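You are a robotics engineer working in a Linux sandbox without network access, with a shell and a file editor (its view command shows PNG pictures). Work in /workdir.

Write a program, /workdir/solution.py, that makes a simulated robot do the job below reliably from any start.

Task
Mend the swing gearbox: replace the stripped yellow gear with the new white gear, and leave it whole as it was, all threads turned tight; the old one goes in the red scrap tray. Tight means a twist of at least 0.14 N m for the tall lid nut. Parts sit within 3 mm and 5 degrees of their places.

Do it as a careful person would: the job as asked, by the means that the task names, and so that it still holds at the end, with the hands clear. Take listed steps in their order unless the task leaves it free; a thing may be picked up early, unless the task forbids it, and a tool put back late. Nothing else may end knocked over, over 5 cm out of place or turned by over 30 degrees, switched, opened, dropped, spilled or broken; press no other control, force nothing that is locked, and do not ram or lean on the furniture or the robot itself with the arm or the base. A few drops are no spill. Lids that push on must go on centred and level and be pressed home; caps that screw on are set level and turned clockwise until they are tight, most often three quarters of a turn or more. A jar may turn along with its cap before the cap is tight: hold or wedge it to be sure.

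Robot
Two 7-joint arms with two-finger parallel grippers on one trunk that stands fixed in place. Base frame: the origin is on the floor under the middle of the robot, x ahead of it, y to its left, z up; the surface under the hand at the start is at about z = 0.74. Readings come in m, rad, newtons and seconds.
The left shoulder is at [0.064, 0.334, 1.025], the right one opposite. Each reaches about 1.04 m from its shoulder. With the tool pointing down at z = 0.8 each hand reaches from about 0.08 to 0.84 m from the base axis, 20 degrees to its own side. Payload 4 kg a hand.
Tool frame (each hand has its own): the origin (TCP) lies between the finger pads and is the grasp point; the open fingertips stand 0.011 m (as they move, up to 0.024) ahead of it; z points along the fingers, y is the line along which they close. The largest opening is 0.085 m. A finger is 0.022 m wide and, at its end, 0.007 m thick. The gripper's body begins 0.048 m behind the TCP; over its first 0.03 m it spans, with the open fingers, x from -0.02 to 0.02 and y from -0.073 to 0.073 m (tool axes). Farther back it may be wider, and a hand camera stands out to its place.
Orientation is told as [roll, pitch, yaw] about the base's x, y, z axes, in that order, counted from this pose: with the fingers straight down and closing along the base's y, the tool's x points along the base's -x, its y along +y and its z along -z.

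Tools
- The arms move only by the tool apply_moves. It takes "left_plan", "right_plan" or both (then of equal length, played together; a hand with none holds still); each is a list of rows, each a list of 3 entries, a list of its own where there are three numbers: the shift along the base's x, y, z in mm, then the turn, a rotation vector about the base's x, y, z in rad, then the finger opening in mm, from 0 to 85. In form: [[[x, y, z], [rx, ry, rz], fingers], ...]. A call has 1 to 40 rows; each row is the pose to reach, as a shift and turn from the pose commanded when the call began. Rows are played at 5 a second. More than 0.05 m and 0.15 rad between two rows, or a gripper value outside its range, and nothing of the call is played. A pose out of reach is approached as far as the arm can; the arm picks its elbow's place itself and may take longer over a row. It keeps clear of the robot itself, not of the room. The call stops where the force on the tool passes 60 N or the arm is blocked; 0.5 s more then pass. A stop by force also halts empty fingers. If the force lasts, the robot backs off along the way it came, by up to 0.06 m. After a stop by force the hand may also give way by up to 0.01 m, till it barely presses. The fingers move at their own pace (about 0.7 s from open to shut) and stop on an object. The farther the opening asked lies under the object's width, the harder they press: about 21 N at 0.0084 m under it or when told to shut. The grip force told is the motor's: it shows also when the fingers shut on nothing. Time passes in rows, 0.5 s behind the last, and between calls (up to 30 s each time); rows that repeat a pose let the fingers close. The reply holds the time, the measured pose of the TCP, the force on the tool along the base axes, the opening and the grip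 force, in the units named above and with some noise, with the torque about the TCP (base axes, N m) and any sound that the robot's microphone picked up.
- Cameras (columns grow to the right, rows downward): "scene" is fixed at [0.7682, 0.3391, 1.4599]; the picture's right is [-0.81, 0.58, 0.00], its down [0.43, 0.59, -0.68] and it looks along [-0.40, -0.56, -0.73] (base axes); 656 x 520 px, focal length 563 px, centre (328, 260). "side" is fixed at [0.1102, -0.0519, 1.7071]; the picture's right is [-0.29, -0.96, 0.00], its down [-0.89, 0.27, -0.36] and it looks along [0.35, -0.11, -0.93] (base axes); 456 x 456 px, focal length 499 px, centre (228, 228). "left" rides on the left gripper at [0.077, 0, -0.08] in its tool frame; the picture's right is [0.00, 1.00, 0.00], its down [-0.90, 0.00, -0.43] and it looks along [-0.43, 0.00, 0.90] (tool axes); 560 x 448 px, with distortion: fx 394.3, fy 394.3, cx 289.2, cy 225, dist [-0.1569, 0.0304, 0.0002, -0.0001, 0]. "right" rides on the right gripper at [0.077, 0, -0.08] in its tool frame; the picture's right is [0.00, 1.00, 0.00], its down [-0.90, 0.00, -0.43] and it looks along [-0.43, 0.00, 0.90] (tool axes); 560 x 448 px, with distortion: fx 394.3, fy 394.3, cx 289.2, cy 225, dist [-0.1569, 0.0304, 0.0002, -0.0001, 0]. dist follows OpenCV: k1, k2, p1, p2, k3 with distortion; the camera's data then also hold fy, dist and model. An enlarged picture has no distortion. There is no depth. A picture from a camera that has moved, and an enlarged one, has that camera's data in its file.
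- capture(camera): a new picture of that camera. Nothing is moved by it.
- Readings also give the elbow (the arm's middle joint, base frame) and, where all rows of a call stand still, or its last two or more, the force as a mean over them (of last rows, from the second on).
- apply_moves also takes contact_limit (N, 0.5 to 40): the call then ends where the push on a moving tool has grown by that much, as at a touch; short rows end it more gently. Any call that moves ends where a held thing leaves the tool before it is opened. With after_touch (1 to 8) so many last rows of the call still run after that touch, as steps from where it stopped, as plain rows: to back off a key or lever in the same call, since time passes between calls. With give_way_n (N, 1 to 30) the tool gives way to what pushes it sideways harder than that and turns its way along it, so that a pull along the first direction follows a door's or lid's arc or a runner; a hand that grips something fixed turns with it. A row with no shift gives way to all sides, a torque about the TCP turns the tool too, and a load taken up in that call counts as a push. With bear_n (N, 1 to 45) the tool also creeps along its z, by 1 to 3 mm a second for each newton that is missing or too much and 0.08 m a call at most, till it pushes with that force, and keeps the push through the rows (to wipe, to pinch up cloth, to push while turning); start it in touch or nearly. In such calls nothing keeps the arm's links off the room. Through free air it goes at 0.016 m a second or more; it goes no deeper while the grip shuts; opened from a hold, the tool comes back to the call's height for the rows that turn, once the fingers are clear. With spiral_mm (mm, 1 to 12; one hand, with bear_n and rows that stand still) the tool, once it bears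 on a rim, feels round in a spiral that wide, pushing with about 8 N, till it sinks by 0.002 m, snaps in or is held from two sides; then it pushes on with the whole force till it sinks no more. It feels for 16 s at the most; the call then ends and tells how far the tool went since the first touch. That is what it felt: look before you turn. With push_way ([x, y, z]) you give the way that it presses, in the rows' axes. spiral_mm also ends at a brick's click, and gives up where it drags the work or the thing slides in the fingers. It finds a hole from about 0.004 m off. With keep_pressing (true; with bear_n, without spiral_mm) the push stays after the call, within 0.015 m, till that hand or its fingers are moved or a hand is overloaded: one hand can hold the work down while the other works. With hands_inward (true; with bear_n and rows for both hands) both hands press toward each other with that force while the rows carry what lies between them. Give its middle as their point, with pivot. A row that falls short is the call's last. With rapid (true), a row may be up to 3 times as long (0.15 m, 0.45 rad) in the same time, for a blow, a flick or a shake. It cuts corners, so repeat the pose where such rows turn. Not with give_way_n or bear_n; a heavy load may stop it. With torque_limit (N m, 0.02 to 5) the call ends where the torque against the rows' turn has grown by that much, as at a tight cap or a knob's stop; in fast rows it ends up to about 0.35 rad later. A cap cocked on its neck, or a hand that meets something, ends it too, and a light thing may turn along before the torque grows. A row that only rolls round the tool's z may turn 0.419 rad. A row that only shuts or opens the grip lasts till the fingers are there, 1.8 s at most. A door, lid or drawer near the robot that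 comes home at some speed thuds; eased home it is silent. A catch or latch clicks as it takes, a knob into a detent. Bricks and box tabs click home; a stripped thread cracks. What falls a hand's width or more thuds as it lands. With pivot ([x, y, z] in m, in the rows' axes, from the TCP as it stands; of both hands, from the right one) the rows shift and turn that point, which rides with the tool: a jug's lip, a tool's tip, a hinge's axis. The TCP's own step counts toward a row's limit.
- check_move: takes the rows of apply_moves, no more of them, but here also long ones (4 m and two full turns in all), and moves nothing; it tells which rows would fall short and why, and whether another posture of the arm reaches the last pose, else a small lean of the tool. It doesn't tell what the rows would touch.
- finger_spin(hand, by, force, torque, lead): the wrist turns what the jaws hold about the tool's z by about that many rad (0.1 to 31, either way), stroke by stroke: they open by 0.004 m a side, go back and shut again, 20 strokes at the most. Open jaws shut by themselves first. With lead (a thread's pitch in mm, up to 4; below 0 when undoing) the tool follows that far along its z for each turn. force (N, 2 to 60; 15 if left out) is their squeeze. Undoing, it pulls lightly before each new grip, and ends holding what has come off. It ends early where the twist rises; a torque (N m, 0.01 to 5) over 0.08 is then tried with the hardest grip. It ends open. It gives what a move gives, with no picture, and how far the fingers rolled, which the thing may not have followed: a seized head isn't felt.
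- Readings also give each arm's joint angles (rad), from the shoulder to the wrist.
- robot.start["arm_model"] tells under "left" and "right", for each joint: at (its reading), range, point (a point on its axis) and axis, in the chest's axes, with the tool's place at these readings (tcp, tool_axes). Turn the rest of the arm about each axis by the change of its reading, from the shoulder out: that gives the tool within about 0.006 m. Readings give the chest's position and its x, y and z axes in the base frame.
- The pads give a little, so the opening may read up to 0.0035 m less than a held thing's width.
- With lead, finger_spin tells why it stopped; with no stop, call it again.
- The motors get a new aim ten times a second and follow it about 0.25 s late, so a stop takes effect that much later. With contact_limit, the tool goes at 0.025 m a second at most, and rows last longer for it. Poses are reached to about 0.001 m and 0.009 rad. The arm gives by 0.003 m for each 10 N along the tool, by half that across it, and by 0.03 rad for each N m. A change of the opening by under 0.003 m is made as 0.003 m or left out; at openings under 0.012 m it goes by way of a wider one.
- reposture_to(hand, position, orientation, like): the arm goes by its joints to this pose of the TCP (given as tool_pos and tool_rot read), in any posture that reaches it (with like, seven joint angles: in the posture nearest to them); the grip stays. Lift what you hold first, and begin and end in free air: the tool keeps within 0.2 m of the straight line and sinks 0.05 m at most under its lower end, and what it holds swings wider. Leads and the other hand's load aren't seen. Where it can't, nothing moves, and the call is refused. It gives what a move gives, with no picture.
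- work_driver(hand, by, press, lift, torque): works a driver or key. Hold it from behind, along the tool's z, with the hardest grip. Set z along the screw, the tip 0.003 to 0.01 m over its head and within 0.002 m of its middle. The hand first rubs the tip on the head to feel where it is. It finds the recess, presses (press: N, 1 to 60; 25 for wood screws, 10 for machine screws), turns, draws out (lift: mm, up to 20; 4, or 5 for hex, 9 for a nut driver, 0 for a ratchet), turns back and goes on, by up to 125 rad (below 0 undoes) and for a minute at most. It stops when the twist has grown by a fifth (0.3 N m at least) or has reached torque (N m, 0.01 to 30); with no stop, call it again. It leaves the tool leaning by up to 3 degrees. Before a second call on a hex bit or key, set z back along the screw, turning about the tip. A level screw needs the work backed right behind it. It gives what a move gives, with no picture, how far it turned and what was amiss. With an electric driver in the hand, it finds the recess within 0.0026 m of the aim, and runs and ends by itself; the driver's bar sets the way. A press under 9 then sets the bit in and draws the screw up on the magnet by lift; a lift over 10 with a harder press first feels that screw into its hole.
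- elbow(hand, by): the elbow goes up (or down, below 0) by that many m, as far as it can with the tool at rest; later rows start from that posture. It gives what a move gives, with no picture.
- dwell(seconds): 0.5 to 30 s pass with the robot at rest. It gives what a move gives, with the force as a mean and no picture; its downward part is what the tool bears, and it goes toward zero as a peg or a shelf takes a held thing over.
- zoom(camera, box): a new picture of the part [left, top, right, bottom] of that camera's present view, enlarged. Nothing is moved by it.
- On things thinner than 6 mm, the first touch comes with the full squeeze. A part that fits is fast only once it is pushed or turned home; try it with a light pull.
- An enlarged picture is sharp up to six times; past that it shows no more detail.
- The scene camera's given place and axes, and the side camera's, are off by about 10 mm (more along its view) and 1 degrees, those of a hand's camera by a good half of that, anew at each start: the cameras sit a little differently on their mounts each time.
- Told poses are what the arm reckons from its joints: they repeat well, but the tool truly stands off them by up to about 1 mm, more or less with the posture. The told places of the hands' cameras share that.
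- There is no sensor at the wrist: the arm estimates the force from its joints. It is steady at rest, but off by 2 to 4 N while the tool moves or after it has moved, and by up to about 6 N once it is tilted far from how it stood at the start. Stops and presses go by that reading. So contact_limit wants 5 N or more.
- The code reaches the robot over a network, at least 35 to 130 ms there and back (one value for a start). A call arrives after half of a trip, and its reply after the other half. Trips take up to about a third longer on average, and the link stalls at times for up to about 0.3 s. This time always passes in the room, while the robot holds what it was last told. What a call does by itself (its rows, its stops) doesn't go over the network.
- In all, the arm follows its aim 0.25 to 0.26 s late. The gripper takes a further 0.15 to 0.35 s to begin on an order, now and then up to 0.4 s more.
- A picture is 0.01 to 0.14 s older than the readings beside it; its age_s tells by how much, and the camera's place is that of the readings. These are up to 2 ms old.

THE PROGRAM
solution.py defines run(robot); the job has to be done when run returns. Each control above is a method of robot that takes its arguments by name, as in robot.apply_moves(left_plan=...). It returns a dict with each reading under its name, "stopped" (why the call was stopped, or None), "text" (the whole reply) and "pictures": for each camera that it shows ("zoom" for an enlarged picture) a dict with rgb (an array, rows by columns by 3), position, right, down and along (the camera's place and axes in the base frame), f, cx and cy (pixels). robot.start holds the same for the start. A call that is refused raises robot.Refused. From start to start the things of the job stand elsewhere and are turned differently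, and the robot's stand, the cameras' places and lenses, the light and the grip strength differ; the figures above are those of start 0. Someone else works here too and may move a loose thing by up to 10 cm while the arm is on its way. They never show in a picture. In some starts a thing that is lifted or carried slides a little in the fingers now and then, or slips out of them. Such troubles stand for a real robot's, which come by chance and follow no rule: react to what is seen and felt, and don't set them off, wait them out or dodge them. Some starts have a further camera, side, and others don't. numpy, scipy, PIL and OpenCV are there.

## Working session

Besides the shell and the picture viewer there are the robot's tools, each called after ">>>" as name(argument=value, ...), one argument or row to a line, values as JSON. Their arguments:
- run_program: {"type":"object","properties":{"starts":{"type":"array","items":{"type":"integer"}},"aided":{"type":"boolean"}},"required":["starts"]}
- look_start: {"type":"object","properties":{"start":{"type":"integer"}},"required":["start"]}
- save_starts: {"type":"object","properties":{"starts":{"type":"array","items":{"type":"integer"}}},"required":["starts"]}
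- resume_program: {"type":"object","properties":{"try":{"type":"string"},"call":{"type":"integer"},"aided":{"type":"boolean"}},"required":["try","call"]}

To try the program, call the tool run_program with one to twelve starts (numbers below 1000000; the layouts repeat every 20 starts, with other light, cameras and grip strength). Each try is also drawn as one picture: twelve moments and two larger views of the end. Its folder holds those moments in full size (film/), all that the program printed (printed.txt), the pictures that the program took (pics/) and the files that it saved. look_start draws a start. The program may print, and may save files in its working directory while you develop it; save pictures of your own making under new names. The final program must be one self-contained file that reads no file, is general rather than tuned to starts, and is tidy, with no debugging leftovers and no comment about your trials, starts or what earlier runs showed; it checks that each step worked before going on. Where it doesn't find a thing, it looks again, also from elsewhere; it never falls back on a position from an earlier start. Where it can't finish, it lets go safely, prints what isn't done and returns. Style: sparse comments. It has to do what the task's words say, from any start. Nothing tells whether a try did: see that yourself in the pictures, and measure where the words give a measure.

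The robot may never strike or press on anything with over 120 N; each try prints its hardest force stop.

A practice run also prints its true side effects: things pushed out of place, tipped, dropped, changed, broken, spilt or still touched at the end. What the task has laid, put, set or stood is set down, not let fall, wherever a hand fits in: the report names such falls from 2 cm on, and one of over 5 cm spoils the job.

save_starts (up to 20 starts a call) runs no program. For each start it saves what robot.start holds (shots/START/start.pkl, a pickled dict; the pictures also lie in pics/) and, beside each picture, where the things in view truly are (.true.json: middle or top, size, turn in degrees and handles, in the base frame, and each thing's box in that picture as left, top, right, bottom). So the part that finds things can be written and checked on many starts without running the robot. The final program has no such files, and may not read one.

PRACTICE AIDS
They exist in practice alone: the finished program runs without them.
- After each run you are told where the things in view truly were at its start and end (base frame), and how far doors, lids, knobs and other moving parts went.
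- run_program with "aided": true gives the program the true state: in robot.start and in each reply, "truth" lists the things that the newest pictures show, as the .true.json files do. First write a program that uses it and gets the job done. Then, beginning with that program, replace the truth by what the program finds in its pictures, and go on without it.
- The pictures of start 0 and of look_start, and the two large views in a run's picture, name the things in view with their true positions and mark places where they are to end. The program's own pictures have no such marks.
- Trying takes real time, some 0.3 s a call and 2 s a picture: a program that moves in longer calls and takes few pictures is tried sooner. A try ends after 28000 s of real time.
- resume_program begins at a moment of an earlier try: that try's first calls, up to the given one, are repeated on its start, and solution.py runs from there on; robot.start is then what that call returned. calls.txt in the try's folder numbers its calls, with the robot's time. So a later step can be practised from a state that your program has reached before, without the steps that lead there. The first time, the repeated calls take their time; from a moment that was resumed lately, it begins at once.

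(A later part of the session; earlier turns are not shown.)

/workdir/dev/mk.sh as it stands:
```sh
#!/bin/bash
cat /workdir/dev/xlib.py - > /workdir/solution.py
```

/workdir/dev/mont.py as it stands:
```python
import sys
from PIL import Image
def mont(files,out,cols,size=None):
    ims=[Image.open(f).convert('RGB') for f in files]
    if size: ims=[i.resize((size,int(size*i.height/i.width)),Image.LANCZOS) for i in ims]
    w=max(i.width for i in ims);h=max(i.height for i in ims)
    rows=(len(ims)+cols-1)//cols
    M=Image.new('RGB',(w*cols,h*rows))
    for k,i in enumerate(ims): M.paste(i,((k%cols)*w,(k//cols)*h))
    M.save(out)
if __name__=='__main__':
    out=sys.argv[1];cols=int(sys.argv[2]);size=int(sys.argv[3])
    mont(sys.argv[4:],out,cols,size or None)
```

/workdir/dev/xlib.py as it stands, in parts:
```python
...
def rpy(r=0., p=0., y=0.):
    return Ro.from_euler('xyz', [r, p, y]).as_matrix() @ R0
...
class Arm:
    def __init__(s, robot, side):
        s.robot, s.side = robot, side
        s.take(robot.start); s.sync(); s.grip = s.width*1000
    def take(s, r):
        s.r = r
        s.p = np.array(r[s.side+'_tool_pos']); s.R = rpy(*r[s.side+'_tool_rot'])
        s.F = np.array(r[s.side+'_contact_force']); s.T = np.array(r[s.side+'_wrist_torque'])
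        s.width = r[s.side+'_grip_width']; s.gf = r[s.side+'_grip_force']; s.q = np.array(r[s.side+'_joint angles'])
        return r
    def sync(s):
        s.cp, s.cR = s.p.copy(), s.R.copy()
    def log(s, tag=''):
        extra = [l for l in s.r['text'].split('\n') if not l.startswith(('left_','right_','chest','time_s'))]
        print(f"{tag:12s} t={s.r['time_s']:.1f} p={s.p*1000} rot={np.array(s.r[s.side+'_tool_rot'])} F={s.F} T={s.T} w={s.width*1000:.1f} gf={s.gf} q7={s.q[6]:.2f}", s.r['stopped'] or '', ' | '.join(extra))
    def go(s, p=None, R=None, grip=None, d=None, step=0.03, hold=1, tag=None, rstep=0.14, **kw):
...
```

```bash
cd /workdir; head -5 runs/005_start0/printed.txt; cat runs/005_start0/calls.txt | tr '\n' ';'; ls runs/005_start0/pics/*.png; python3 dev/mont.py /tmp/m.png 3 0 runs/005_start0/pics/*zoom.png
```

```text
above        t=6.0 p=[ 390.  -148.9  923.7] rot=[-0.002  0.002 -0.002] F=[ 0.6  1.  -1.5] T=[-0.09  0.05 -0.15] w=39.5 gf=0.0 q7=-2.69  right joints allow a turn about the tool's z of: [0.698, -6.283]
dict_keys(['stopped', 'text', 'time_s', 'left_tool_pos', 'left_tool_rot', 'left_contact_force', 'left_wrist_torque', 'left_grip_width', 'left_grip_force', 'left_joint angles', 'left_elbow', 'right_tool_pos', 'right_tool_rot', 'right_contact_force', 'right_wrist_torque', 'right_grip_width', 'right_grip_force', 'right_joint angles', 'right_elbow', "right joints allow a turn about the tool's z of", 'chest position', 'chest axes', 'truth', 'pictures']) dict_keys([])
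down         t=7.8 p=[ 390.2 -149.9  873.8] rot=[-0.002  0.    -0.002] F=[-2.5  1.9 -0.8] T=[-0.25 -0.36  0.13] w=39.5 gf=0.1 q7=-2.61  right joints allow a turn about the tool's z of: [0.698, -6.283]
grip         t=10.0 p=[ 390.2 -150.   873.8] rot=[-0.002  0.    -0.002] F=[-2.6  1.7 -0.9] T=[-0.22 -0.36  0.11] w=19.9 gf=16.2 q7=-2.61  right joints allow a turn about the tool's z of: [0.698, -6.283]
pull         t=11.7 p=[ 390.2 -150.   873.8] rot=[-0.002  0.    -0.002] F=[-2.3  1.8 -4.1] T=[-0.21 -0.37  0.13] w=19.9 gf=16.0 q7=-2.61  right joints allow a turn about the tool's z of: [0.698, -6.283]
1 3.6 s reposture_to;2 6.0 s apply_moves;3 7.8 s apply_moves;4 10.0 s apply_moves;5 10.2 s zoom;6 11.7 s apply_moves;7 13.1 s apply_moves;8 14.6 s apply_moves;9 16.0 s apply_moves;10 17.4 s apply_moves;11 18.9 s apply_moves;12 20.3 s apply_moves;13 21.8 s apply_moves;14 21.9 s zoom;15 22.0 s zoom;runs/005_start0/pics/000_left.png
runs/005_start0/pics/000_right.png
runs/005_start0/pics/000_scene.png
runs/005_start0/pics/000_side.png
runs/005_start0/pics/006_zoom.png
runs/005_start0/pics/017_zoom.png
runs/005_start0/pics/018_zoom.png
```

View /tmp/m.png

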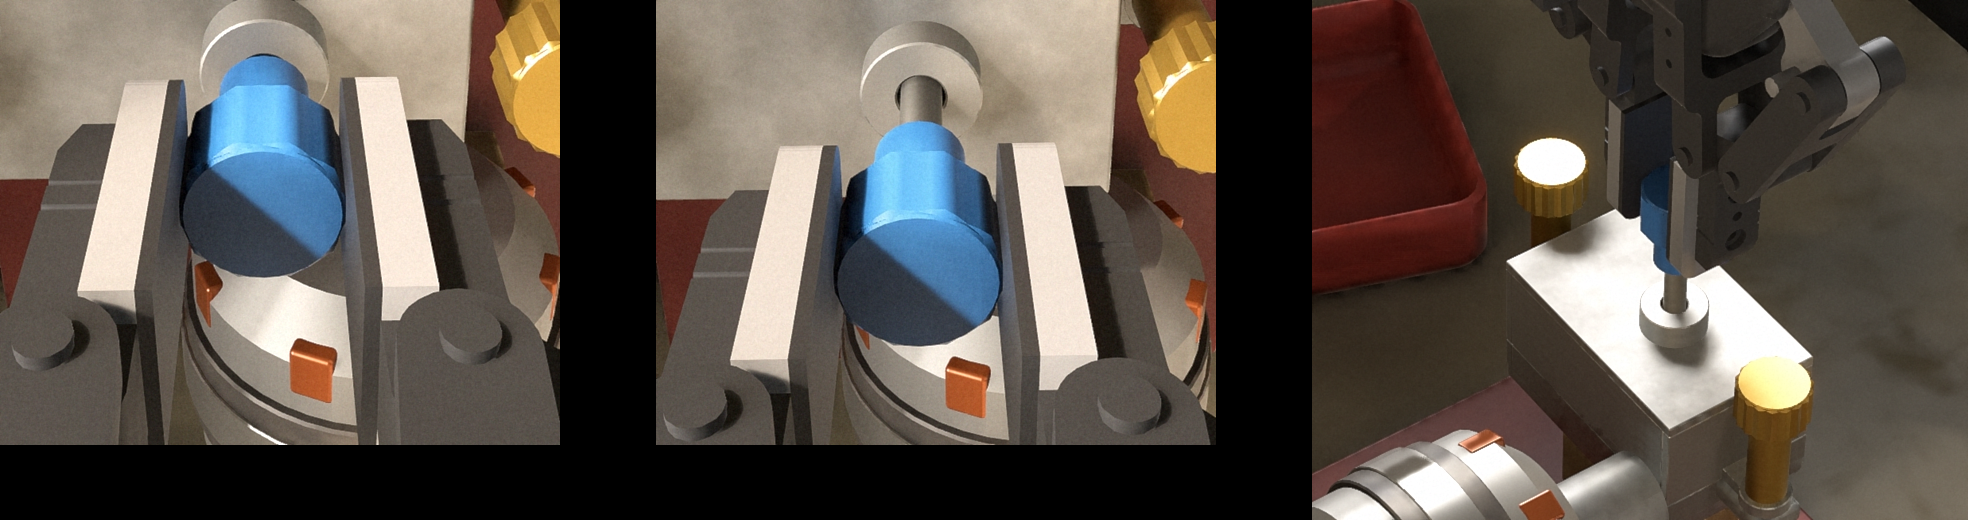

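```bash
cd /workdir; python3 - <<'E'
import pickle,numpy as np
np.set_printoptions(precision=2,suppress=True,linewidth=200)
for s in range(20):
    d=pickle.load(open(f'shots/{s}/start.pkl','rb'))
    p=d['pictures']['right']
    print(s,np.array(d['left_tool_pos']),np.array(d['left_tool_rot']),np.array(d['right_tool_pos']),np.array(d['right_tool_rot']),np.array(d['right_joint angles']),np.array(d['chest position']),p['rgb'].shape[:2],p['f'],p['cx'],p['cy'],p['dist'][:2], np.array(d['pictures']['scene']['position']))
E
```

```text
0 [0.38 0.01 1.11] [0. 0. 0.] [ 0.31 -0.34  1.02] [0. 0. 0.] [-1.76 -0.5  -1.14  2.02 -0.46  1.37 -2.37] [0.   0.   1.02] (448, 560) 394.3 289.2 225.0 [-0.16  0.03] [0.77 0.34 1.46]
1 [0.54 0.01 1.09] [0. 0. 0.] [ 0.31 -0.34  1.04] [0. 0. 0.] [-1.76 -0.52 -1.04  1.98 -0.45  1.46 -2.31] [ 0.   -0.    1.02] (448, 560) 394.3 289.2 225.0 [-0.16  0.03] [0.12 0.15 1.57]
2 [ 0.38 -0.01  1.1 ] [0. 0. 0.] [ 0.44 -0.39  1.1 ] [ 0. -0. -0.] [ 0.66  0.25  1.09  1.51 -0.23  1.51 -2.71] [ 0.   -0.    1.02] (448, 560) 394.3 289.2 225.0 [-0.16  0.03] [0.16 0.48 1.41]
3 [ 0.38 -0.02  1.1 ] [ 0.  0. -0.] [ 0.29 -0.35  1.06] [ 0. -0.  0.] [-1.68 -0.48 -0.95  1.94 -0.39  1.5  -2.33] [-0.    0.    1.02] (448, 560) 394.3 289.2 225.0 [-0.16  0.03] [0.18 0.4  1.5 ]
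4 [ 0.54 -0.01  1.07] [0. 0. 0.] [ 0.34 -0.3   1.04] [0. 0. 0.] [ 1.9  -0.58  1.18  1.94  0.54  1.46  2.3 ] [0.   0.   1.02] (448, 560) 394.3 289.2 225.0 [-0.16  0.03] [0.34 0.47 1.4 ]
5 [ 0.54 -0.03  1.08] [-0. -0. -0.] [ 0.41 -0.48  1.13] [ 0. -0. -0.] [ 0.28  0.2   0.87  1.44 -0.15  1.57 -2.56] [-0.    0.    1.02] (448, 560) 394.3 289.2 225.0 [-0.16  0.03] [-0.11  0.16  1.48]
6 [0.54 0.03 1.08] [0. 0. 0.] [ 0.43 -0.46  1.1 ] [-0. -0.  0.] [ 0.46  0.26  1.05  1.49 -0.22  1.52 -2.55] [-0.    0.    1.02] (448, 560) 394.3 289.2 225.0 [-0.16  0.03] [0.01 0.24 1.55]
7 [0.54 0.05 1.07] [0. 0. 0.] [ 0.44 -0.45  1.06] [ 0. -0.  0.] [ 0.42  0.29  0.98  1.6  -0.25  1.38 -2.55] [ 0.   -0.    1.02] (448, 560) 394.3 289.2 225.0 [-0.16  0.03] [0.1  0.38 1.44]
8 [0.54 0.   1.09] [-0.  0.  0.] [ 0.38 -0.45  1.13] [ 0.  0. -0.] [-0.06  0.07  0.34  1.54 -0.02  1.54 -2.75] [ 0.   -0.    1.02] (448, 560) 394.3 289.2 225.0 [-0.16  0.03] [0.29 0.5  1.36]
9 [0.38 0.   1.02] [0. 0. 0.] [ 0.38 -0.48  1.05] [ 0.  0. -0.] [ 0.01  0.12  0.52  1.75 -0.06  1.3  -2.62] [0.   0.   1.02] (448, 560) 394.3 289.2 225.0 [-0.16  0.03] [-0.12  0.35  1.13]
10 [ 0.46 -0.06  1.13] [0. 0. 0.] [ 0.27 -0.38  1.06] [0. 0. 0.] [-1.45 -0.39 -0.78  1.99 -0.27  1.44 -2.4 ] [-0.    0.    1.02] (448, 560) 394.3 289.2 225.0 [-0.16  0.03] [0.01 0.29 1.41]
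11 [0.54 0.04 1.1 ] [0. 0. 0.] [ 0.28 -0.37  1.07] [ 0. -0.  0.] [-1.71 -0.51 -0.88  1.95 -0.39  1.54 -2.23] [ 0.   -0.    1.02] (448, 560) 394.3 289.2 225.0 [-0.16  0.03] [0.02 0.21 1.49]
12 [ 0.54 -0.05  1.09] [ 0. -0. -0.] [ 0.45 -0.45  1.06] [ 0. -0.  0.] [ 0.47  0.35  1.06  1.57 -0.3   1.4  -2.52] [0.   0.   1.02] (448, 560) 394.3 289.2 225.0 [-0.16  0.03] [0.32 0.48 1.41]
13 [ 0.38 -0.03  1.04] [0. 0. 0.] [ 0.38 -0.48  1.13] [0. 0. 0.] [-0.11  0.08  0.36  1.52 -0.03  1.54 -2.68] [-0.   -0.    1.02] (448, 560) 394.3 289.2 225.0 [-0.16  0.03] [0.71 0.17 1.56]
14 [0.54 0.04 1.08] [ 0.  0. -0.] [ 0.43 -0.46  1.06] [ 0. -0. -0.] [ 0.39  0.26  0.93  1.62 -0.21  1.37 -2.57] [0.   0.   1.02] (448, 560) 394.3 289.2 225.0 [-0.16  0.03] [-0.1   0.25  1.37]
15 [0.54 0.01 1.09] [0. 0. 0.] [ 0.39 -0.5   1.13] [0. 0. 0.] [ 0.07  0.14  0.64  1.47 -0.09  1.55 -2.57] [-0.   -0.    1.02] (448, 560) 394.3 289.2 225.0 [-0.16  0.03] [0.23 0.58 1.11]
16 [ 0.54 -0.05  1.09] [ 0. -0.  0.] [ 0.43 -0.45  1.07] [ 0. -0.  0.] [ 0.37  0.25  0.9   1.57 -0.19  1.41 -2.6 ] [-0.    0.    1.02] (448, 560) 394.3 289.2 225.0 [-0.16  0.03] [0.72 0.36 1.4 ]
17 [0.37 0.04 1.05] [0. 0. 0.] [ 0.28 -0.26  1.09] [ 0.  0. -0.] [ 1.56 -0.4   0.8   1.91  0.28  1.52  2.32] [-0.    0.    1.02] (448, 560) 394.3 289.2 225.0 [-0.16  0.03] [0.73 0.28 1.5 ]
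18 [ 0.38 -0.    1.12] [0. 0. 0.] [ 0.29 -0.36  1.03] [0. 0. 0.] [-1.65 -0.44 -1.    2.04 -0.38  1.37 -2.37] [0.   0.   1.02] (448, 560) 394.3 289.2 225.0 [-0.16  0.03] [0.77 0.09 1.55]
19 [0.54 0.04 1.09] [0. 0. 0.] [ 0.43 -0.46  1.06] [0. 0. 0.] [ 0.39  0.26  0.94  1.62 -0.21  1.37 -2.56] [ 0.   -0.    1.02] (448, 560) 394.3 289.2 225.0 [-0.16  0.03] [0.04 0.31 1.51]
```

```bash
cd /workdir; dev/mk.sh <<'E'
def run(robot):
    robot.reposture_to(hand='left', position=[0.25, 0.55, 1.1], orientation=[0,0,0])
    a = Arm(robot, 'right')
    a.take(robot.reposture_to(hand='right', position=[0.39,-0.15,1.0], orientation=[0,0,-np.pi/2], like=[0.5,0.3,0,1.8,0,1.0,1.1])); a.sync(); a.log('rep'); print(a.q)
    data=[]
    def shot(tag):
        r=a.take(robot.capture(camera='right')); a.log(tag)
        data.append(dict(tag=tag,p=a.p,R=a.R,q=a.q,pic=r['pictures']['right'],w=a.width))
    shot('high')
    C=np.array([0.39,-0.157,0.83])
    def view(C,yaw,tilt=0,roll=0,dist=0.075,off=0.0):
        R=Ro.from_euler('z',yaw).as_matrix()@rpy(roll,tilt,0)
        a.go(C-R[:,2]*dist+R[:,0]*off,R,hold=2)
        shot(f'{yaw:.1f},{tilt},{roll}')
    h=-np.pi/2
    for yaw,tilt,roll in [(h,0,0),(h,0.35,0),(h,-0.35,0),(h,0,0.35),(h,0,-0.35),(h+0.8,0,0),(h+1.57,0,0),(h-0.8,0,0),(h-1.57,0,0),(h-2.3,0,0),(h-3.1,0,0),(h-1.57,0.3,0)]:
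        view(C,yaw,tilt,roll,dist=0.085,off=0.01)
    print(a.q)
    B=np.array([0.355,0.035,0.76])
    for yaw in (h,h-1.57,h+1.57):
        view(B,yaw,dist=0.16,off=0.03)
        print(a.q)
    pickle.dump(data,open('cal.pkl','wb'))
E
```

```text
(no output)
```

>>> run_program(
  starts=[0],
)

```text
start 0: the program crashed; ended at 25 s after 3 calls; force stops 0; side effects: none; picture: runs/006_start0/film.png
truly, at the start (base frame, m): new white gear middle [0.273, -0.125, 0.75], turned -86.0 degrees; gearbox lid middle [0.39, -0.157, 0.816], turned -90.0 degrees; tall lid nut middle [0.39, -0.108, 0.822], turned -90.0 degrees; tall lid nut middle [0.39, -0.206, 0.822], turned -90.0 degrees; blue swing knob middle [0.39, -0.15, 0.851], turned -90.0 degrees; scrap top [0.413, -0.335, 0.744], turned -109.0 degrees; red scrap tray middle [0.413, -0.335, 0.754], turned -109.0 degrees; table fan motor middle [0.439, -0.147, 0.795], turned -90.0 degrees; gearbox parts board middle [0.355, 0.035, 0.75], turned -90.0 degrees; gearbox leaflet middle [0.683, -0.016, 0.873], turned -89.0 degrees
truly, at the end (base frame, m): new white gear middle [0.273, -0.125, 0.75], turned -86.0 degrees; gearbox lid middle [0.39, -0.157, 0.816], turned -90.0 degrees; tall lid nut middle [0.39, -0.108, 0.822], turned -90.0 degrees; tall lid nut middle [0.39, -0.206, 0.822], turned -90.0 degrees; blue swing knob middle [0.39, -0.15, 0.851], turned -90.0 degrees; scrap top [0.413, -0.335, 0.744], turned -109.0 degrees; table fan motor middle [0.439, -0.147, 0.795], turned -90.0 degrees; red scrap tray middle [0.413, -0.335, 0.754], turned -109.0 degrees; gearbox parts board middle [0.355, 0.035, 0.75], turned -90.0 degrees; gearbox leaflet middle [0.683, -0.016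, 0.873], turned -89.0 degrees; red work shorts middle [0.437, 0.395, 0.767], its own corners (two of the hem, then the upper outer ends) [[0.48, 0.357, 0.741], [0.475, 0.484, 0.741], [0.477, 0.425, 0.753], [0.526, 0.395, 0.741]], the middle of its top edge [0.461, 0.536, 0.774], 24% lying open
rep          t=24.6 p=[ 390.  -150.2  999.7] rot=[-0.001 -0.002 -1.572] F=[-0.5 -0.8 -0.8] T=[ 0.11 -0.21  0.08] w=85.1 gf=0.0 q7=1.06  
[ 0.461  0.215 -0.044  1.772  0.01   1.159  1.061]
Traceback (most recent call last):
  File "solution.py", line 74, in run
    shot('high')
    ~~~~^^^^^^^^
  File "solution.py", line 72, in shot
    r=a.take(robot.capture(camera='right')); a.log(tag)
  File "solution.py", line 21, in take
    s.p = np.array(r[s.side+'_tool_pos']); s.R = rpy(*r[s.side+'_tool_rot'])
                   ~^^^^^^^^^^^^^^^^^^^^
KeyError: 'right_tool_pos'
```

```bash
cd /workdir; sed -i "s/r=a.take(robot.capture(camera='right')); a.log(tag)/r=robot.capture(camera='right'); a.log(tag)/" solution.py; grep -n "capture" solution.py
```

```text
72:        r=robot.capture(camera='right'); a.log(tag)
```

>>> run_program(
  starts=[0],
  aided=true,
)

```text
start 0: the program crashed; ended at 25 s after 4 calls; force stops 0; side effects: none; picture: runs/007_start0/film.png
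truly, at the start (base frame, m): new white gear middle [0.273, -0.125, 0.75], turned -86.0 degrees; gearbox lid middle [0.39, -0.157, 0.816], turned -90.0 degrees; tall lid nut middle [0.39, -0.108, 0.822], turned -90.0 degrees; tall lid nut middle [0.39, -0.206, 0.822], turned -90.0 degrees; blue swing knob middle [0.39, -0.15, 0.851], turned -90.0 degrees; scrap top [0.413, -0.335, 0.744], turned -109.0 degrees; red scrap tray middle [0.413, -0.335, 0.754], turned -109.0 degrees; table fan motor middle [0.439, -0.147, 0.795], turned -90.0 degrees; gearbox parts board middle [0.355, 0.035, 0.75], turned -90.0 degrees; gearbox leaflet middle [0.683, -0.016, 0.873], turned -89.0 degrees
truly, at the end (base frame, m): new white gear middle [0.273, -0.125, 0.75], turned -86.0 degrees; gearbox lid middle [0.39, -0.157, 0.816], turned -90.0 degrees; tall lid nut middle [0.39, -0.108, 0.822], turned -90.0 degrees; tall lid nut middle [0.39, -0.206, 0.822], turned -90.0 degrees; blue swing knob middle [0.39, -0.15, 0.851], turned -90.0 degrees; scrap top [0.413, -0.335, 0.744], turned -109.0 degrees; table fan motor middle [0.439, -0.147, 0.795], turned -90.0 degrees; red scrap tray middle [0.413, -0.335, 0.754], turned -109.0 degrees; gearbox parts board middle [0.355, 0.035, 0.75], turned -90.0 degrees; gearbox leaflet middle [0.683, -0.016, 0.873], turned -89.0 degrees; red work shorts middle [0.437, 0.395, 0.767], its own corners (two of the hem, then the upper outer ends) [[0.48, 0.357, 0.741], [0.475, 0.484, 0.741], [0.477, 0.425, 0.753], [0.526, 0.395, 0.741]], the middle of its top edge [0.461, 0.536, 0.774], 24% lying open
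rep          t=24.6 p=[ 390.  -150.2  999.7] rot=[-0.001 -0.002 -1.572] F=[-0.5 -0.8 -0.8] T=[ 0.11 -0.21  0.08] w=85.1 gf=0.0 q7=1.06  
[ 0.461  0.215 -0.044  1.772  0.01   1.159  1.061]
high         t=24.6 p=[ 390.  -150.2  999.7] rot=[-0.001 -0.002 -1.572] F=[-0.5 -0.8 -0.8] T=[ 0.11 -0.21  0.08] w=85.1 gf=0.0 q7=1.06  
Traceback (most recent call last):
  File "solution.py", line 82, in run
    view(C,yaw,tilt,roll,dist=0.085,off=0.01)
    ~~~~^^^^^^^^^^^^^^^^^^^^^^^^^^^^^^^^^^^^^
  File "solution.py", line 78, in view
    a.go(C-R[:,2]*dist+R[:,0]*off,R,hold=2)
    ~~~~^^^^^^^^^^^^^^^^^^^^^^^^^^^^^^^^^^^
  File "solution.py", line 41, in go
    r = s.take(s.robot.apply_moves(**{s.side+'_plan': rows}, **kw))
               ~~~~~~~~~~~~~~~~~~~^^^^^^^^^^^^^^^^^^^^^^^^^^^^^^^^
Refused: 85.1 is not a number from 0 to 85
```

```bash
cd /workdir; sed -i "s/s.grip = s.width\*1000/s.grip = min(85., s.width*1000 - (8 if s.gf > 5 else 0))/" solution.py dev/xlib.py; grep -n "s.grip = min" solution.py
```

```text
18:        s.take(robot.start); s.sync(); s.grip = min(85., s.width*1000 - (8 if s.gf > 5 else 0))
```

>>> run_program(
  starts=[0],
  aided=true,
)

```text
start 0: the program ran to its end; ended at 69 s after 33 calls; force stops 0; side effects: none; picture: runs/008_start0/film.png
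truly, at the start (base frame, m): new white gear middle [0.273, -0.125, 0.75], turned -86.0 degrees; gearbox lid middle [0.39, -0.157, 0.816], turned -90.0 degrees; tall lid nut middle [0.39, -0.108, 0.822], turned -90.0 degrees; tall lid nut middle [0.39, -0.206, 0.822], turned -90.0 degrees; blue swing knob middle [0.39, -0.15, 0.851], turned -90.0 degrees; scrap top [0.413, -0.335, 0.744], turned -109.0 degrees; red scrap tray middle [0.413, -0.335, 0.754], turned -109.0 degrees; table fan motor middle [0.439, -0.147, 0.795], turned -90.0 degrees; gearbox parts board middle [0.355, 0.035, 0.75], turned -90.0 degrees; gearbox leaflet middle [0.683, -0.016, 0.873], turned -89.0 degrees
truly, at the end (base frame, m): new white gear middle [0.273, -0.125, 0.75], turned -86.0 degrees; gearbox lid middle [0.39, -0.157, 0.816], turned -90.0 degrees; tall lid nut middle [0.39, -0.108, 0.822], turned -90.0 degrees; tall lid nut middle [0.39, -0.206, 0.822], turned -90.0 degrees; blue swing knob middle [0.39, -0.15, 0.851], turned -90.0 degrees; scrap top [0.413, -0.335, 0.744], turned -109.0 degrees; gearbox parts board middle [0.355, 0.035, 0.75], turned -90.0 degrees; table fan motor middle [0.439, -0.147, 0.795], turned -90.0 degrees; gearbox leaflet middle [0.683, -0.016, 0.873], turned -89.0 degrees; red work shorts middle [0.437, 0.395, 0.767], its own corners (two of the hem, then the upper outer ends) [[0.48, 0.357, 0.741], [0.475, 0.484, 0.741], [0.477, 0.425, 0.753], [0.526, 0.395, 0.741]], the middle of its top edge [0.461, 0.536, 0.774], 24% lying open; red scrap tray middle [0.413, -0.335, 0.754], turned -109.0 degrees
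2] w=85.1 gf=0.2 q7=0.44  right joints allow a turn about the tool's z of: [4.887, -2.793]
-1.6,0,-0.35 t=35.0 p=[ 419.4 -146.8  909.6] rot=[-0.349  0.003 -1.569] F=[ 0.6  2.3 -1.8] T=[-0.35  0.09  0.07] w=85.1 gf=0.1 q7=1.22  right joints allow a turn about the tool's z of: [5.236, -2.967]
-0.8,0,0     t=37.6 p=[ 382.6 -150.6  914.8] rot=[-0.005  0.005 -0.77 ] F=[-1.4  1.1 -1.8] T=[-0.04 -0.22  0.04] w=85.1 gf=0.1 q7=1.75  right joints allow a turn about the tool's z of: [6.283, -2.443]
-0.0,0,0     t=40.0 p=[ 380.5 -157.2  915.2] rot=[ 0.     0.004 -0.002] F=[-0.1  1.6 -1.1] T=[-0.15  0.09 -0.03] w=85.1 gf=0.2 q7=2.44  right joints allow a turn about the tool's z of: [6.283, -1.745]
-2.4,0,0     t=44.6 p=[ 397.9 -150.   915.1] rot=[-0.002 -0.002 -2.365] F=[-1.3  0.5 -2.9] T=[-0.1  -0.25 -0.03] w=85.1 gf=0.1 q7=0.33  right joints allow a turn about the tool's z of: [4.538, -4.014]
-3.1,0,0     t=47.0 p=[ 399.9 -157.5  915.2] rot=[-0.001  0.004  3.138] F=[-0.3  1.3 -0.4] T=[-0.16 -0.02  0.  ] w=85.1 gf=0.0 q7=-0.37  right joints allow a turn about the tool's z of: [3.84, -4.712]
-3.9,0,0     t=49.4 p=[ 397.9 -164.   915.2] rot=[-0.007  0.002  2.414] F=[-0.7 -1.2 -1.1] T=[ 0.24 -0.17 -0.01] w=85.1 gf=0.1 q7=-0.99  right joints allow a turn about the tool's z of: [3.142, -5.585]
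-4.7,0,0     t=51.8 p=[ 391.2 -167.1  915.3] rot=[-0.003  0.002  1.611] F=[-1.7  2.1 -0.2] T=[-0.19 -0.14 -0.14] w=85.1 gf=0.1 q7=-1.72  right joints allow a turn about the tool's z of: [2.443, -6.283]
-3.1,0.3,0   t=55.4 p=[ 374.7 -157.   914.4] rot=[-0.002  0.304 -3.14 ] F=[-1.3 -1.4 -3.5] T=[ 0.29 -0.35 -0.06] w=85.1 gf=0.0 q7=-0.82  right joints allow a turn about the tool's z of: [3.491, -4.887]
[ 0.96   0.159  0.347  2.241  0.244  0.513 -0.819]
-1.6,0,0     t=59.0 p=[355.6  64.7 919.6] rot=[ 0.    -0.002 -1.569] F=[ 0.6 -0.9 -2.5] T=[ 0.2  -0.04 -0.06] w=85.1 gf=0.0 q7=0.57  right joints allow a turn about the tool's z of: [4.538, -3.316]
[ 0.834  0.557 -0.145  1.532  0.089  1.059  0.571]
-3.1,0,0     t=62.5 p=[385.2  34.3 920. ] rot=[-0.002  0.001 -3.138] F=[ 1.3  0.1 -0.3] T=[ 0.03  0.31 -0.02] w=85.1 gf=0.0 q7=-0.72  right joints allow a turn about the tool's z of: [3.142, -4.712]
[ 0.99   0.539  0.234  1.562 -0.138  1.054 -0.717]
-0.0,0,0     t=68.3 p=[325.8  34.6 919.9] rot=[-0.004  0.002  0.002] F=[-0.4  1.1 -0.9] T=[-0.05 -0.05 -0.02] w=85.1 gf=0.1 q7=1.92  right joints allow a turn about the tool's z of: [5.934, -1.92]
[ 0.569  0.532 -0.555  1.669  0.318  1.035  1.915]
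```

```bash
cd /workdir; ls runs/008_start0; python3 dev/mont.py /tmp/m.png 4 480 $(ls runs/008_start0/pics/*right.png | tail -16)
```

```text
cal.pkl
calls.txt
film
film.png
pics
printed.txt
solution.py
```

View /tmp/m.png

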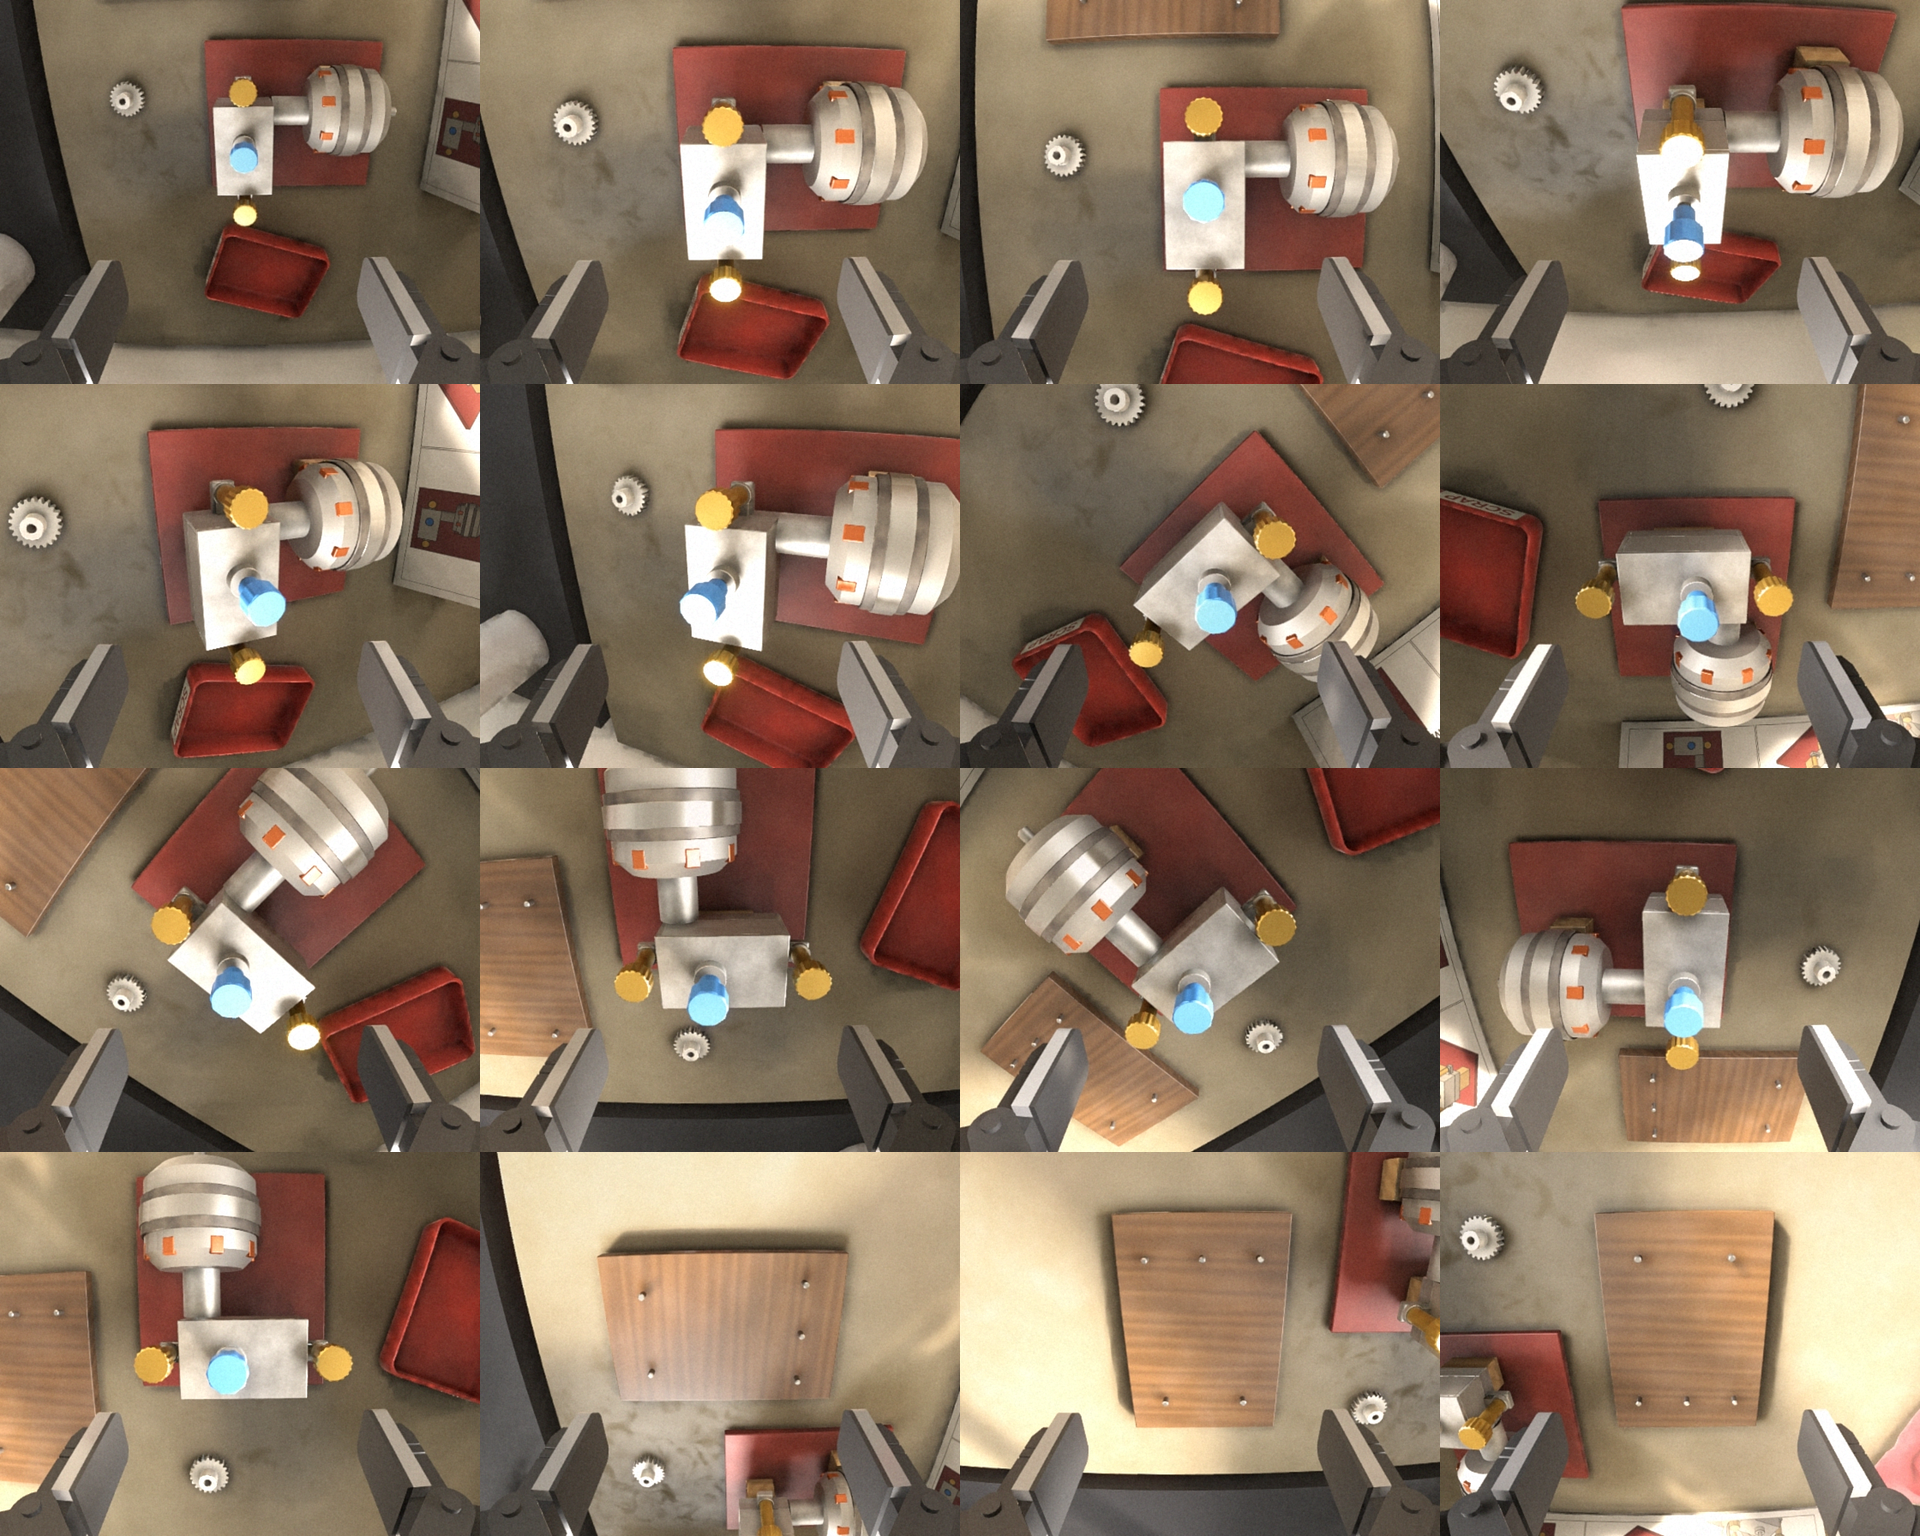

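```bash
cd /workdir; cat > dev/vis.py <<'E'
import numpy as np, cv2
from scipy.spatial.transform import Rotation as Ro
np.set_printoptions(precision=4, suppress=True, linewidth=160)
def rot(v): return Ro.from_rotvec(v).as_matrix()
def rz(a): return rot([0,0,a])
class View:
    def __init__(s, pic, fix=np.zeros(6)):
        s.rgb = pic['rgb']; s.f, s.c = pic['f'], np.array([pic['cx'], pic['cy']])
        s.k = np.array(pic['dist'][:4]) if 'dist' in pic else np.zeros(4)
        u,_,vt = np.linalg.svd(np.array([pic['right'], pic['down'], pic['along']]))
        s.M0, s.C0 = u@vt, np.array(pic['position'])*1000
        s.setfix(fix)
        s.img = cv2.GaussianBlur(s.rgb.astype(np.float32), (0,0), 0.8)
    def setfix(s, fix):
        s.C = s.C0 + fix[:3] @ s.M0
        s.M = rot(fix[3:]) @ s.M0
    def project(s, P):
        d = (np.atleast_2d(P) - s.C) @ s.M.T
        x, y = d[:,0]/d[:,2], d[:,1]/d[:,2]
        r2 = x*x+y*y; k1,k2,p1,p2 = s.k
        g = 1+k1*r2+k2*r2*r2
        return s.c + s.f*np.c_[x*g+2*p1*x*y+p2*(r2+2*x*x), y*g+p1*(r2+2*y*y)+2*p2*x*y]
    def ray(s, uv):
        K = np.array([[s.f,0,s.c[0]],[0,s.f,s.c[1]],[0,0,1]])
        n = cv2.undistortPointsIter(np.array(uv,float).reshape(-1,1,2), K, s.k, None, None, (3,30,1e-9)).reshape(-1,2)
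        return np.c_[n, np.ones(len(n))] @ s.M
    def onz(s, uv, z):
        d = s.ray(uv); return s.C + d*((z-s.C[2])/d[:,2])[:,None]
def cyl(r,z0,z1,x=0,y=0): return ('c', r,z0,z1,x,y)
def box(x0,x1,y0,y1,z0,z1): return ('b', x0,x1,y0,y1,z0,z1)
def outline(shape, eye, n=None):
    P,T=[],[]
    for s in shape:
        if s[0]=='c':
            _,r,z0,z1,x,y = s
            a = np.arange(48)*2*np.pi/48
            for z in (z0,z1):
                P.append(np.c_[x+r*np.cos(a), y+r*np.sin(a), np.full(48,z)]); T.append(np.c_[-np.sin(a),np.cos(a),0*a])
            b = np.arctan2(eye[1]-y, eye[0]-x); h = np.arccos(min(1, r/np.hypot(eye[0]-x,eye[1]-y)))
            for a in (b-h,b+h):
                z = z0+(z1-z0)*(np.arange(10)+.5)/10
                P.append(np.c_[np.full(10,x+r*np.cos(a)), np.full(10,y+r*np.sin(a)), z]); T.append(np.tile([0,0,1.],(10,1)))
        else:
            lim = np.array(s[1:]).reshape(3,2)
            for i in range(3):
                j,k = (i+1)%3,(i+2)%3
                m = 24 if i<2 else 8
                for a in lim[j]:
                    for b in lim[k]:
                        p = np.zeros((m,3)); p[:,i]=lim[i,0]+(lim[i,1]-lim[i,0])*(np.arange(m)+1)/(m+1); p[:,j]=a; p[:,k]=b
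                        P.append(p); T.append(np.tile(np.eye(3)[i],(m,1)))
    return np.vstack(P), np.vstack(T)
def hidden(shape, P, eye, e=0.15):
    D = eye-P; out = np.zeros(len(P),bool)
    D = np.where(np.abs(D)<1e-9,1e-9,D)
    for s in shape:
        if s[0]=='c':
            _,r,z0,z1,x,y = s
            q = P[:,:2]-[x,y]; a=(D[:,:2]**2).sum(1); b=(q*D[:,:2]).sum(1); c=(q*q).sum(1)-(r-e)**2
            disc=b*b-a*c; w=np.sqrt(np.maximum(disc,0))
            ta,tb=(z0+e-P[:,2])/D[:,2],(z1-e-P[:,2])/D[:,2]
            lo=np.maximum((-b-w)/a,np.minimum(ta,tb)); hi=np.minimum((-b+w)/a,np.maximum(ta,tb))
            out |= (disc>0)&(np.maximum(lo,0)<np.minimum(hi,1))
        else:
            lim=np.array(s[1:]).reshape(3,2)
            ta,tb=(lim[:,0]+e-P)/D,(lim[:,1]-e-P)/D
            out |= np.maximum(np.minimum(ta,tb).max(1),0)<np.minimum(np.maximum(ta,tb).min(1),1)
    return out
def search(v, uv, nrm, L, sig):
    s = np.arange(-L-1, L+1.01, 0.5); tan = nrm[:,::-1]*[1,-1]
    prof = 0
    for t in (-1.2,0,1.2):
        q = (uv[:,None]+s[None,:,None]*nrm[:,None]+t*tan[:,None]).astype(np.float32)
        prof = prof+cv2.remap(v.img,q[...,0],q[...,1],cv2.INTER_CUBIC,borderMode=cv2.BORDER_REPLICATE)/3
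    g = np.linalg.norm(prof[:,2:]-prof[:,:-2],axis=2); s=s[1:-1]
    peak = (g[:,1:-1]>=g[:,:-2])&(g[:,1:-1]>g[:,2:])
    i = np.argmax(peak*np.sqrt(g[:,1:-1])*np.exp(-0.5*(s[1:-1]/sig)**2),1)+1
    k=np.arange(len(i)); a,b,c=g[k,i-1],g[k,i],g[k,i+1]
    d = s[i]+0.25*np.clip((a-c)/np.minimum(a-2*b+c,-1e-6),-1,1)
    return d, b*peak[k,i-1]
def fit(views, model, x0, prior, sched, occl=None, fixidx=None, verbose=False):
    """model(x)->(shape,R,t). x[fixidx] = mount correction"""
    x=np.array(x0,float); x0=x.copy(); prior=np.array(prior,float)
    def uvs(x,v):
        if fixidx is not None: v.setfix(x[fixidx])
        shape,R,t = model(x); eye=(v.C-t)@R
        P,T = outline(shape,eye)
        return P,T,shape,R,t,eye
    for L in sched:
        A=np.diag(1/prior**2); b=(x0-x)/prior**2; stats=[]
        for v in views:
            P,T,shape,R,t,eye=uvs(x,v)
            W=P@R.T+t
            uv=v.project(W); tv=v.project(W+0.2*T@R.T)-uv
            H,Wd=v.rgb.shape[:2]
            ok=~hidden(shape,P,eye)&(uv[:,0]>4)&(uv[:,0]<Wd-5)&(uv[:,1]>4)&(uv[:,1]<H-5)&((W-v.C)@v.M[2]>20)
            if occl: ok&=~occl(v,W,eye,P)
            if ok.sum()<5: continue
            n=tv[ok][:,::-1]*[1,-1]; n/=np.linalg.norm(n,axis=1)[:,None]; uv=uv[ok]
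            d,g=search(v,uv,n,L,L*0.6)
            w=np.clip((g-4)/16,0,1)/(1+(d/(0.3*L))**2)**2
            J=np.zeros((len(uv),len(x)))
            for i in range(len(x)):
                h=prior[i]*1e-3; xx=x.copy(); xx[i]+=h
                P2,_,_,R2,t2,_=uvs(xx,v)
                J[:,i]=((v.project(P2[ok]@R2.T+t2)-uv)*n).sum(1)/h
            uvs(x,v)
            s2=(0.5*L)**2
            A+=J.T@(J*w[:,None])/s2; b+=J.T@(w*d)/s2
            v.dbg=(uv,n,d,w); stats.append((np.sqrt((w*d*d).sum()/w.sum()),w.mean()))
        x+=np.linalg.solve(A,b)
    for v in views: uvs(x,v)
    if verbose: print(np.array(stats).T)
    return x, np.sqrt(np.diag(np.linalg.inv(A)))
def draw(v, scale=2):
    im=cv2.resize(v.rgb,None,fx=scale,fy=scale,interpolation=cv2.INTER_CUBIC)
    uv,n,d,w=v.dbg
    for p,ww in zip(uv,w):
        cv2.circle(im,tuple(int(round(c)) for c in (p+.5)*scale-.5),1,(0,255,0) if ww>.4 else (255,0,255),-1)
    return im
E
cat > dev/t1.py <<'E'
import pickle,sys; sys.path.insert(0,'/workdir/dev')
from vis import *
from PIL import Image
D=pickle.load(open('/workdir/runs/008_start0/cal.pkl','rb'))
for d in D[:6]:
    p=d['pic']; M=np.array([p['right'],p['down'],p['along']])
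    print((p['position']-d['p'])@d['R']*1000, (M@d['R']).ravel())
V=[View(d['pic']) for d in D]
names='fx fy fz rx ry rz X Y Z yaw hw y0 y1 ztop rk zk0 rn zn0 yn1 yn2 zn1 px0 px1 py0 py1 pz'.split()
x0=[0,0,0,0,0,0,390,-150,740,0, 23,-43,29,88,10,110,10,92,42,-56,102, -36,134,-72,78,8]
pr=[5,5,5,.02,.02,.02,2,2,2,.01, 1,2,2,3,.5,2,.5,2,1,1,.01,2,2,2,2,3]
def model(x):
    X,Y,Z,yaw,hw,y0,y1,zt,rk,zk0,rn,zn0,yn1,yn2,zn1,px0,px1,py0,py1,pz=x[6:]
    return [box(-hw,hw,y0,y1,50,zt),cyl(rk,zk0,124),cyl(rn,zn0,zn1,0,yn1),cyl(rn,zn0,zn1,0,yn2),box(px0,px1,py0,py1,0,pz)],rz(yaw),np.array([X,Y,Z])
def occl(v,W,eye,P): return hidden([box(20,135,-22,62,10,112)],P,eye)
x,sd=fit(V[:13],model,x0,pr,[16,16,12,12,8,8,6,6,4,4,3,3,2,2,2],occl,slice(0,6),True)
for n,a,b in zip(names,x,sd): print(n,round(a,4),round(b,4),end='; ')
Image.fromarray(np.hstack([draw(V[i])[:,200:1100] for i in (7,10)])).save('/tmp/m.png')
E
time python3 dev/t1.py
```

```text
[ 77.2586  -0.3547 -80.533 ] [ 0.0007  1.     -0.0004 -0.9028  0.0005 -0.43   -0.43    0.0007  0.9028]
[ 77.1672  -0.3579 -80.7611] [ 0.0005  1.      0.0004 -0.903   0.0006 -0.4295 -0.4295 -0.0001  0.903 ]
[ 77.6049  -0.4489 -80.5056] [-0.0002  1.     -0.0007 -0.9032 -0.0005 -0.4292 -0.4293  0.0004  0.9032]
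[ 77.112   -0.1812 -80.5233] [ 0.0006  1.     -0.0001 -0.9025  0.0006 -0.4305 -0.4305  0.0003  0.9025]
[ 77.1491   0.4292 -80.458 ] [ 0.0004  1.      0.0009 -0.9032  0.0007 -0.4291 -0.4291 -0.0006  0.9033]
[ 76.6796  -0.6908 -80.3798] [ 0.0003  1.     -0.0004 -0.9032 -0.     -0.4293 -0.4293  0.0005  0.9032]
[[0.2819 0.3327 0.3379 0.3367 0.2878 0.3005 0.3205 0.2782 0.3762 0.3149 0.2997 0.3312 0.3151]
 [0.5298 0.4288 0.4218 0.3817 0.4977 0.4512 0.4447 0.5131 0.3639 0.474  0.5151 0.4342 0.4753]]
fx 1.7268 0.1561; fy 0.3673 0.1405; fz -2.5292 0.4324; rx -0.0059 0.0007; ry -0.0052 0.0008; rz -0.0081 0.0014; X 389.9639 0.0199; Y -149.9396 0.0375; Z 740.1969 0.087; yaw 0.0064 0.0016; hw 22.7659 0.061; y0 -43.3318 0.1153; y1 29.9193 0.0848; ztop 88.1587 0.088; rk 9.4966 0.0338; zk0 111.9427 0.145; rn 9.6427 0.0278; zn0 91.4953 0.1231; yn1 41.9782 0.1068; yn2 -55.2973 0.1378; zn1 101.9991 0.0099; px0 -34.966 0.1021; px1 132.9002 0.3379; py0 -70.9065 0.1643; py1 77.9342 0.1572; pz 8.6976 0.3122; 
real	0m6.623s
user	0m6.442s
sys	0m0.219s
```

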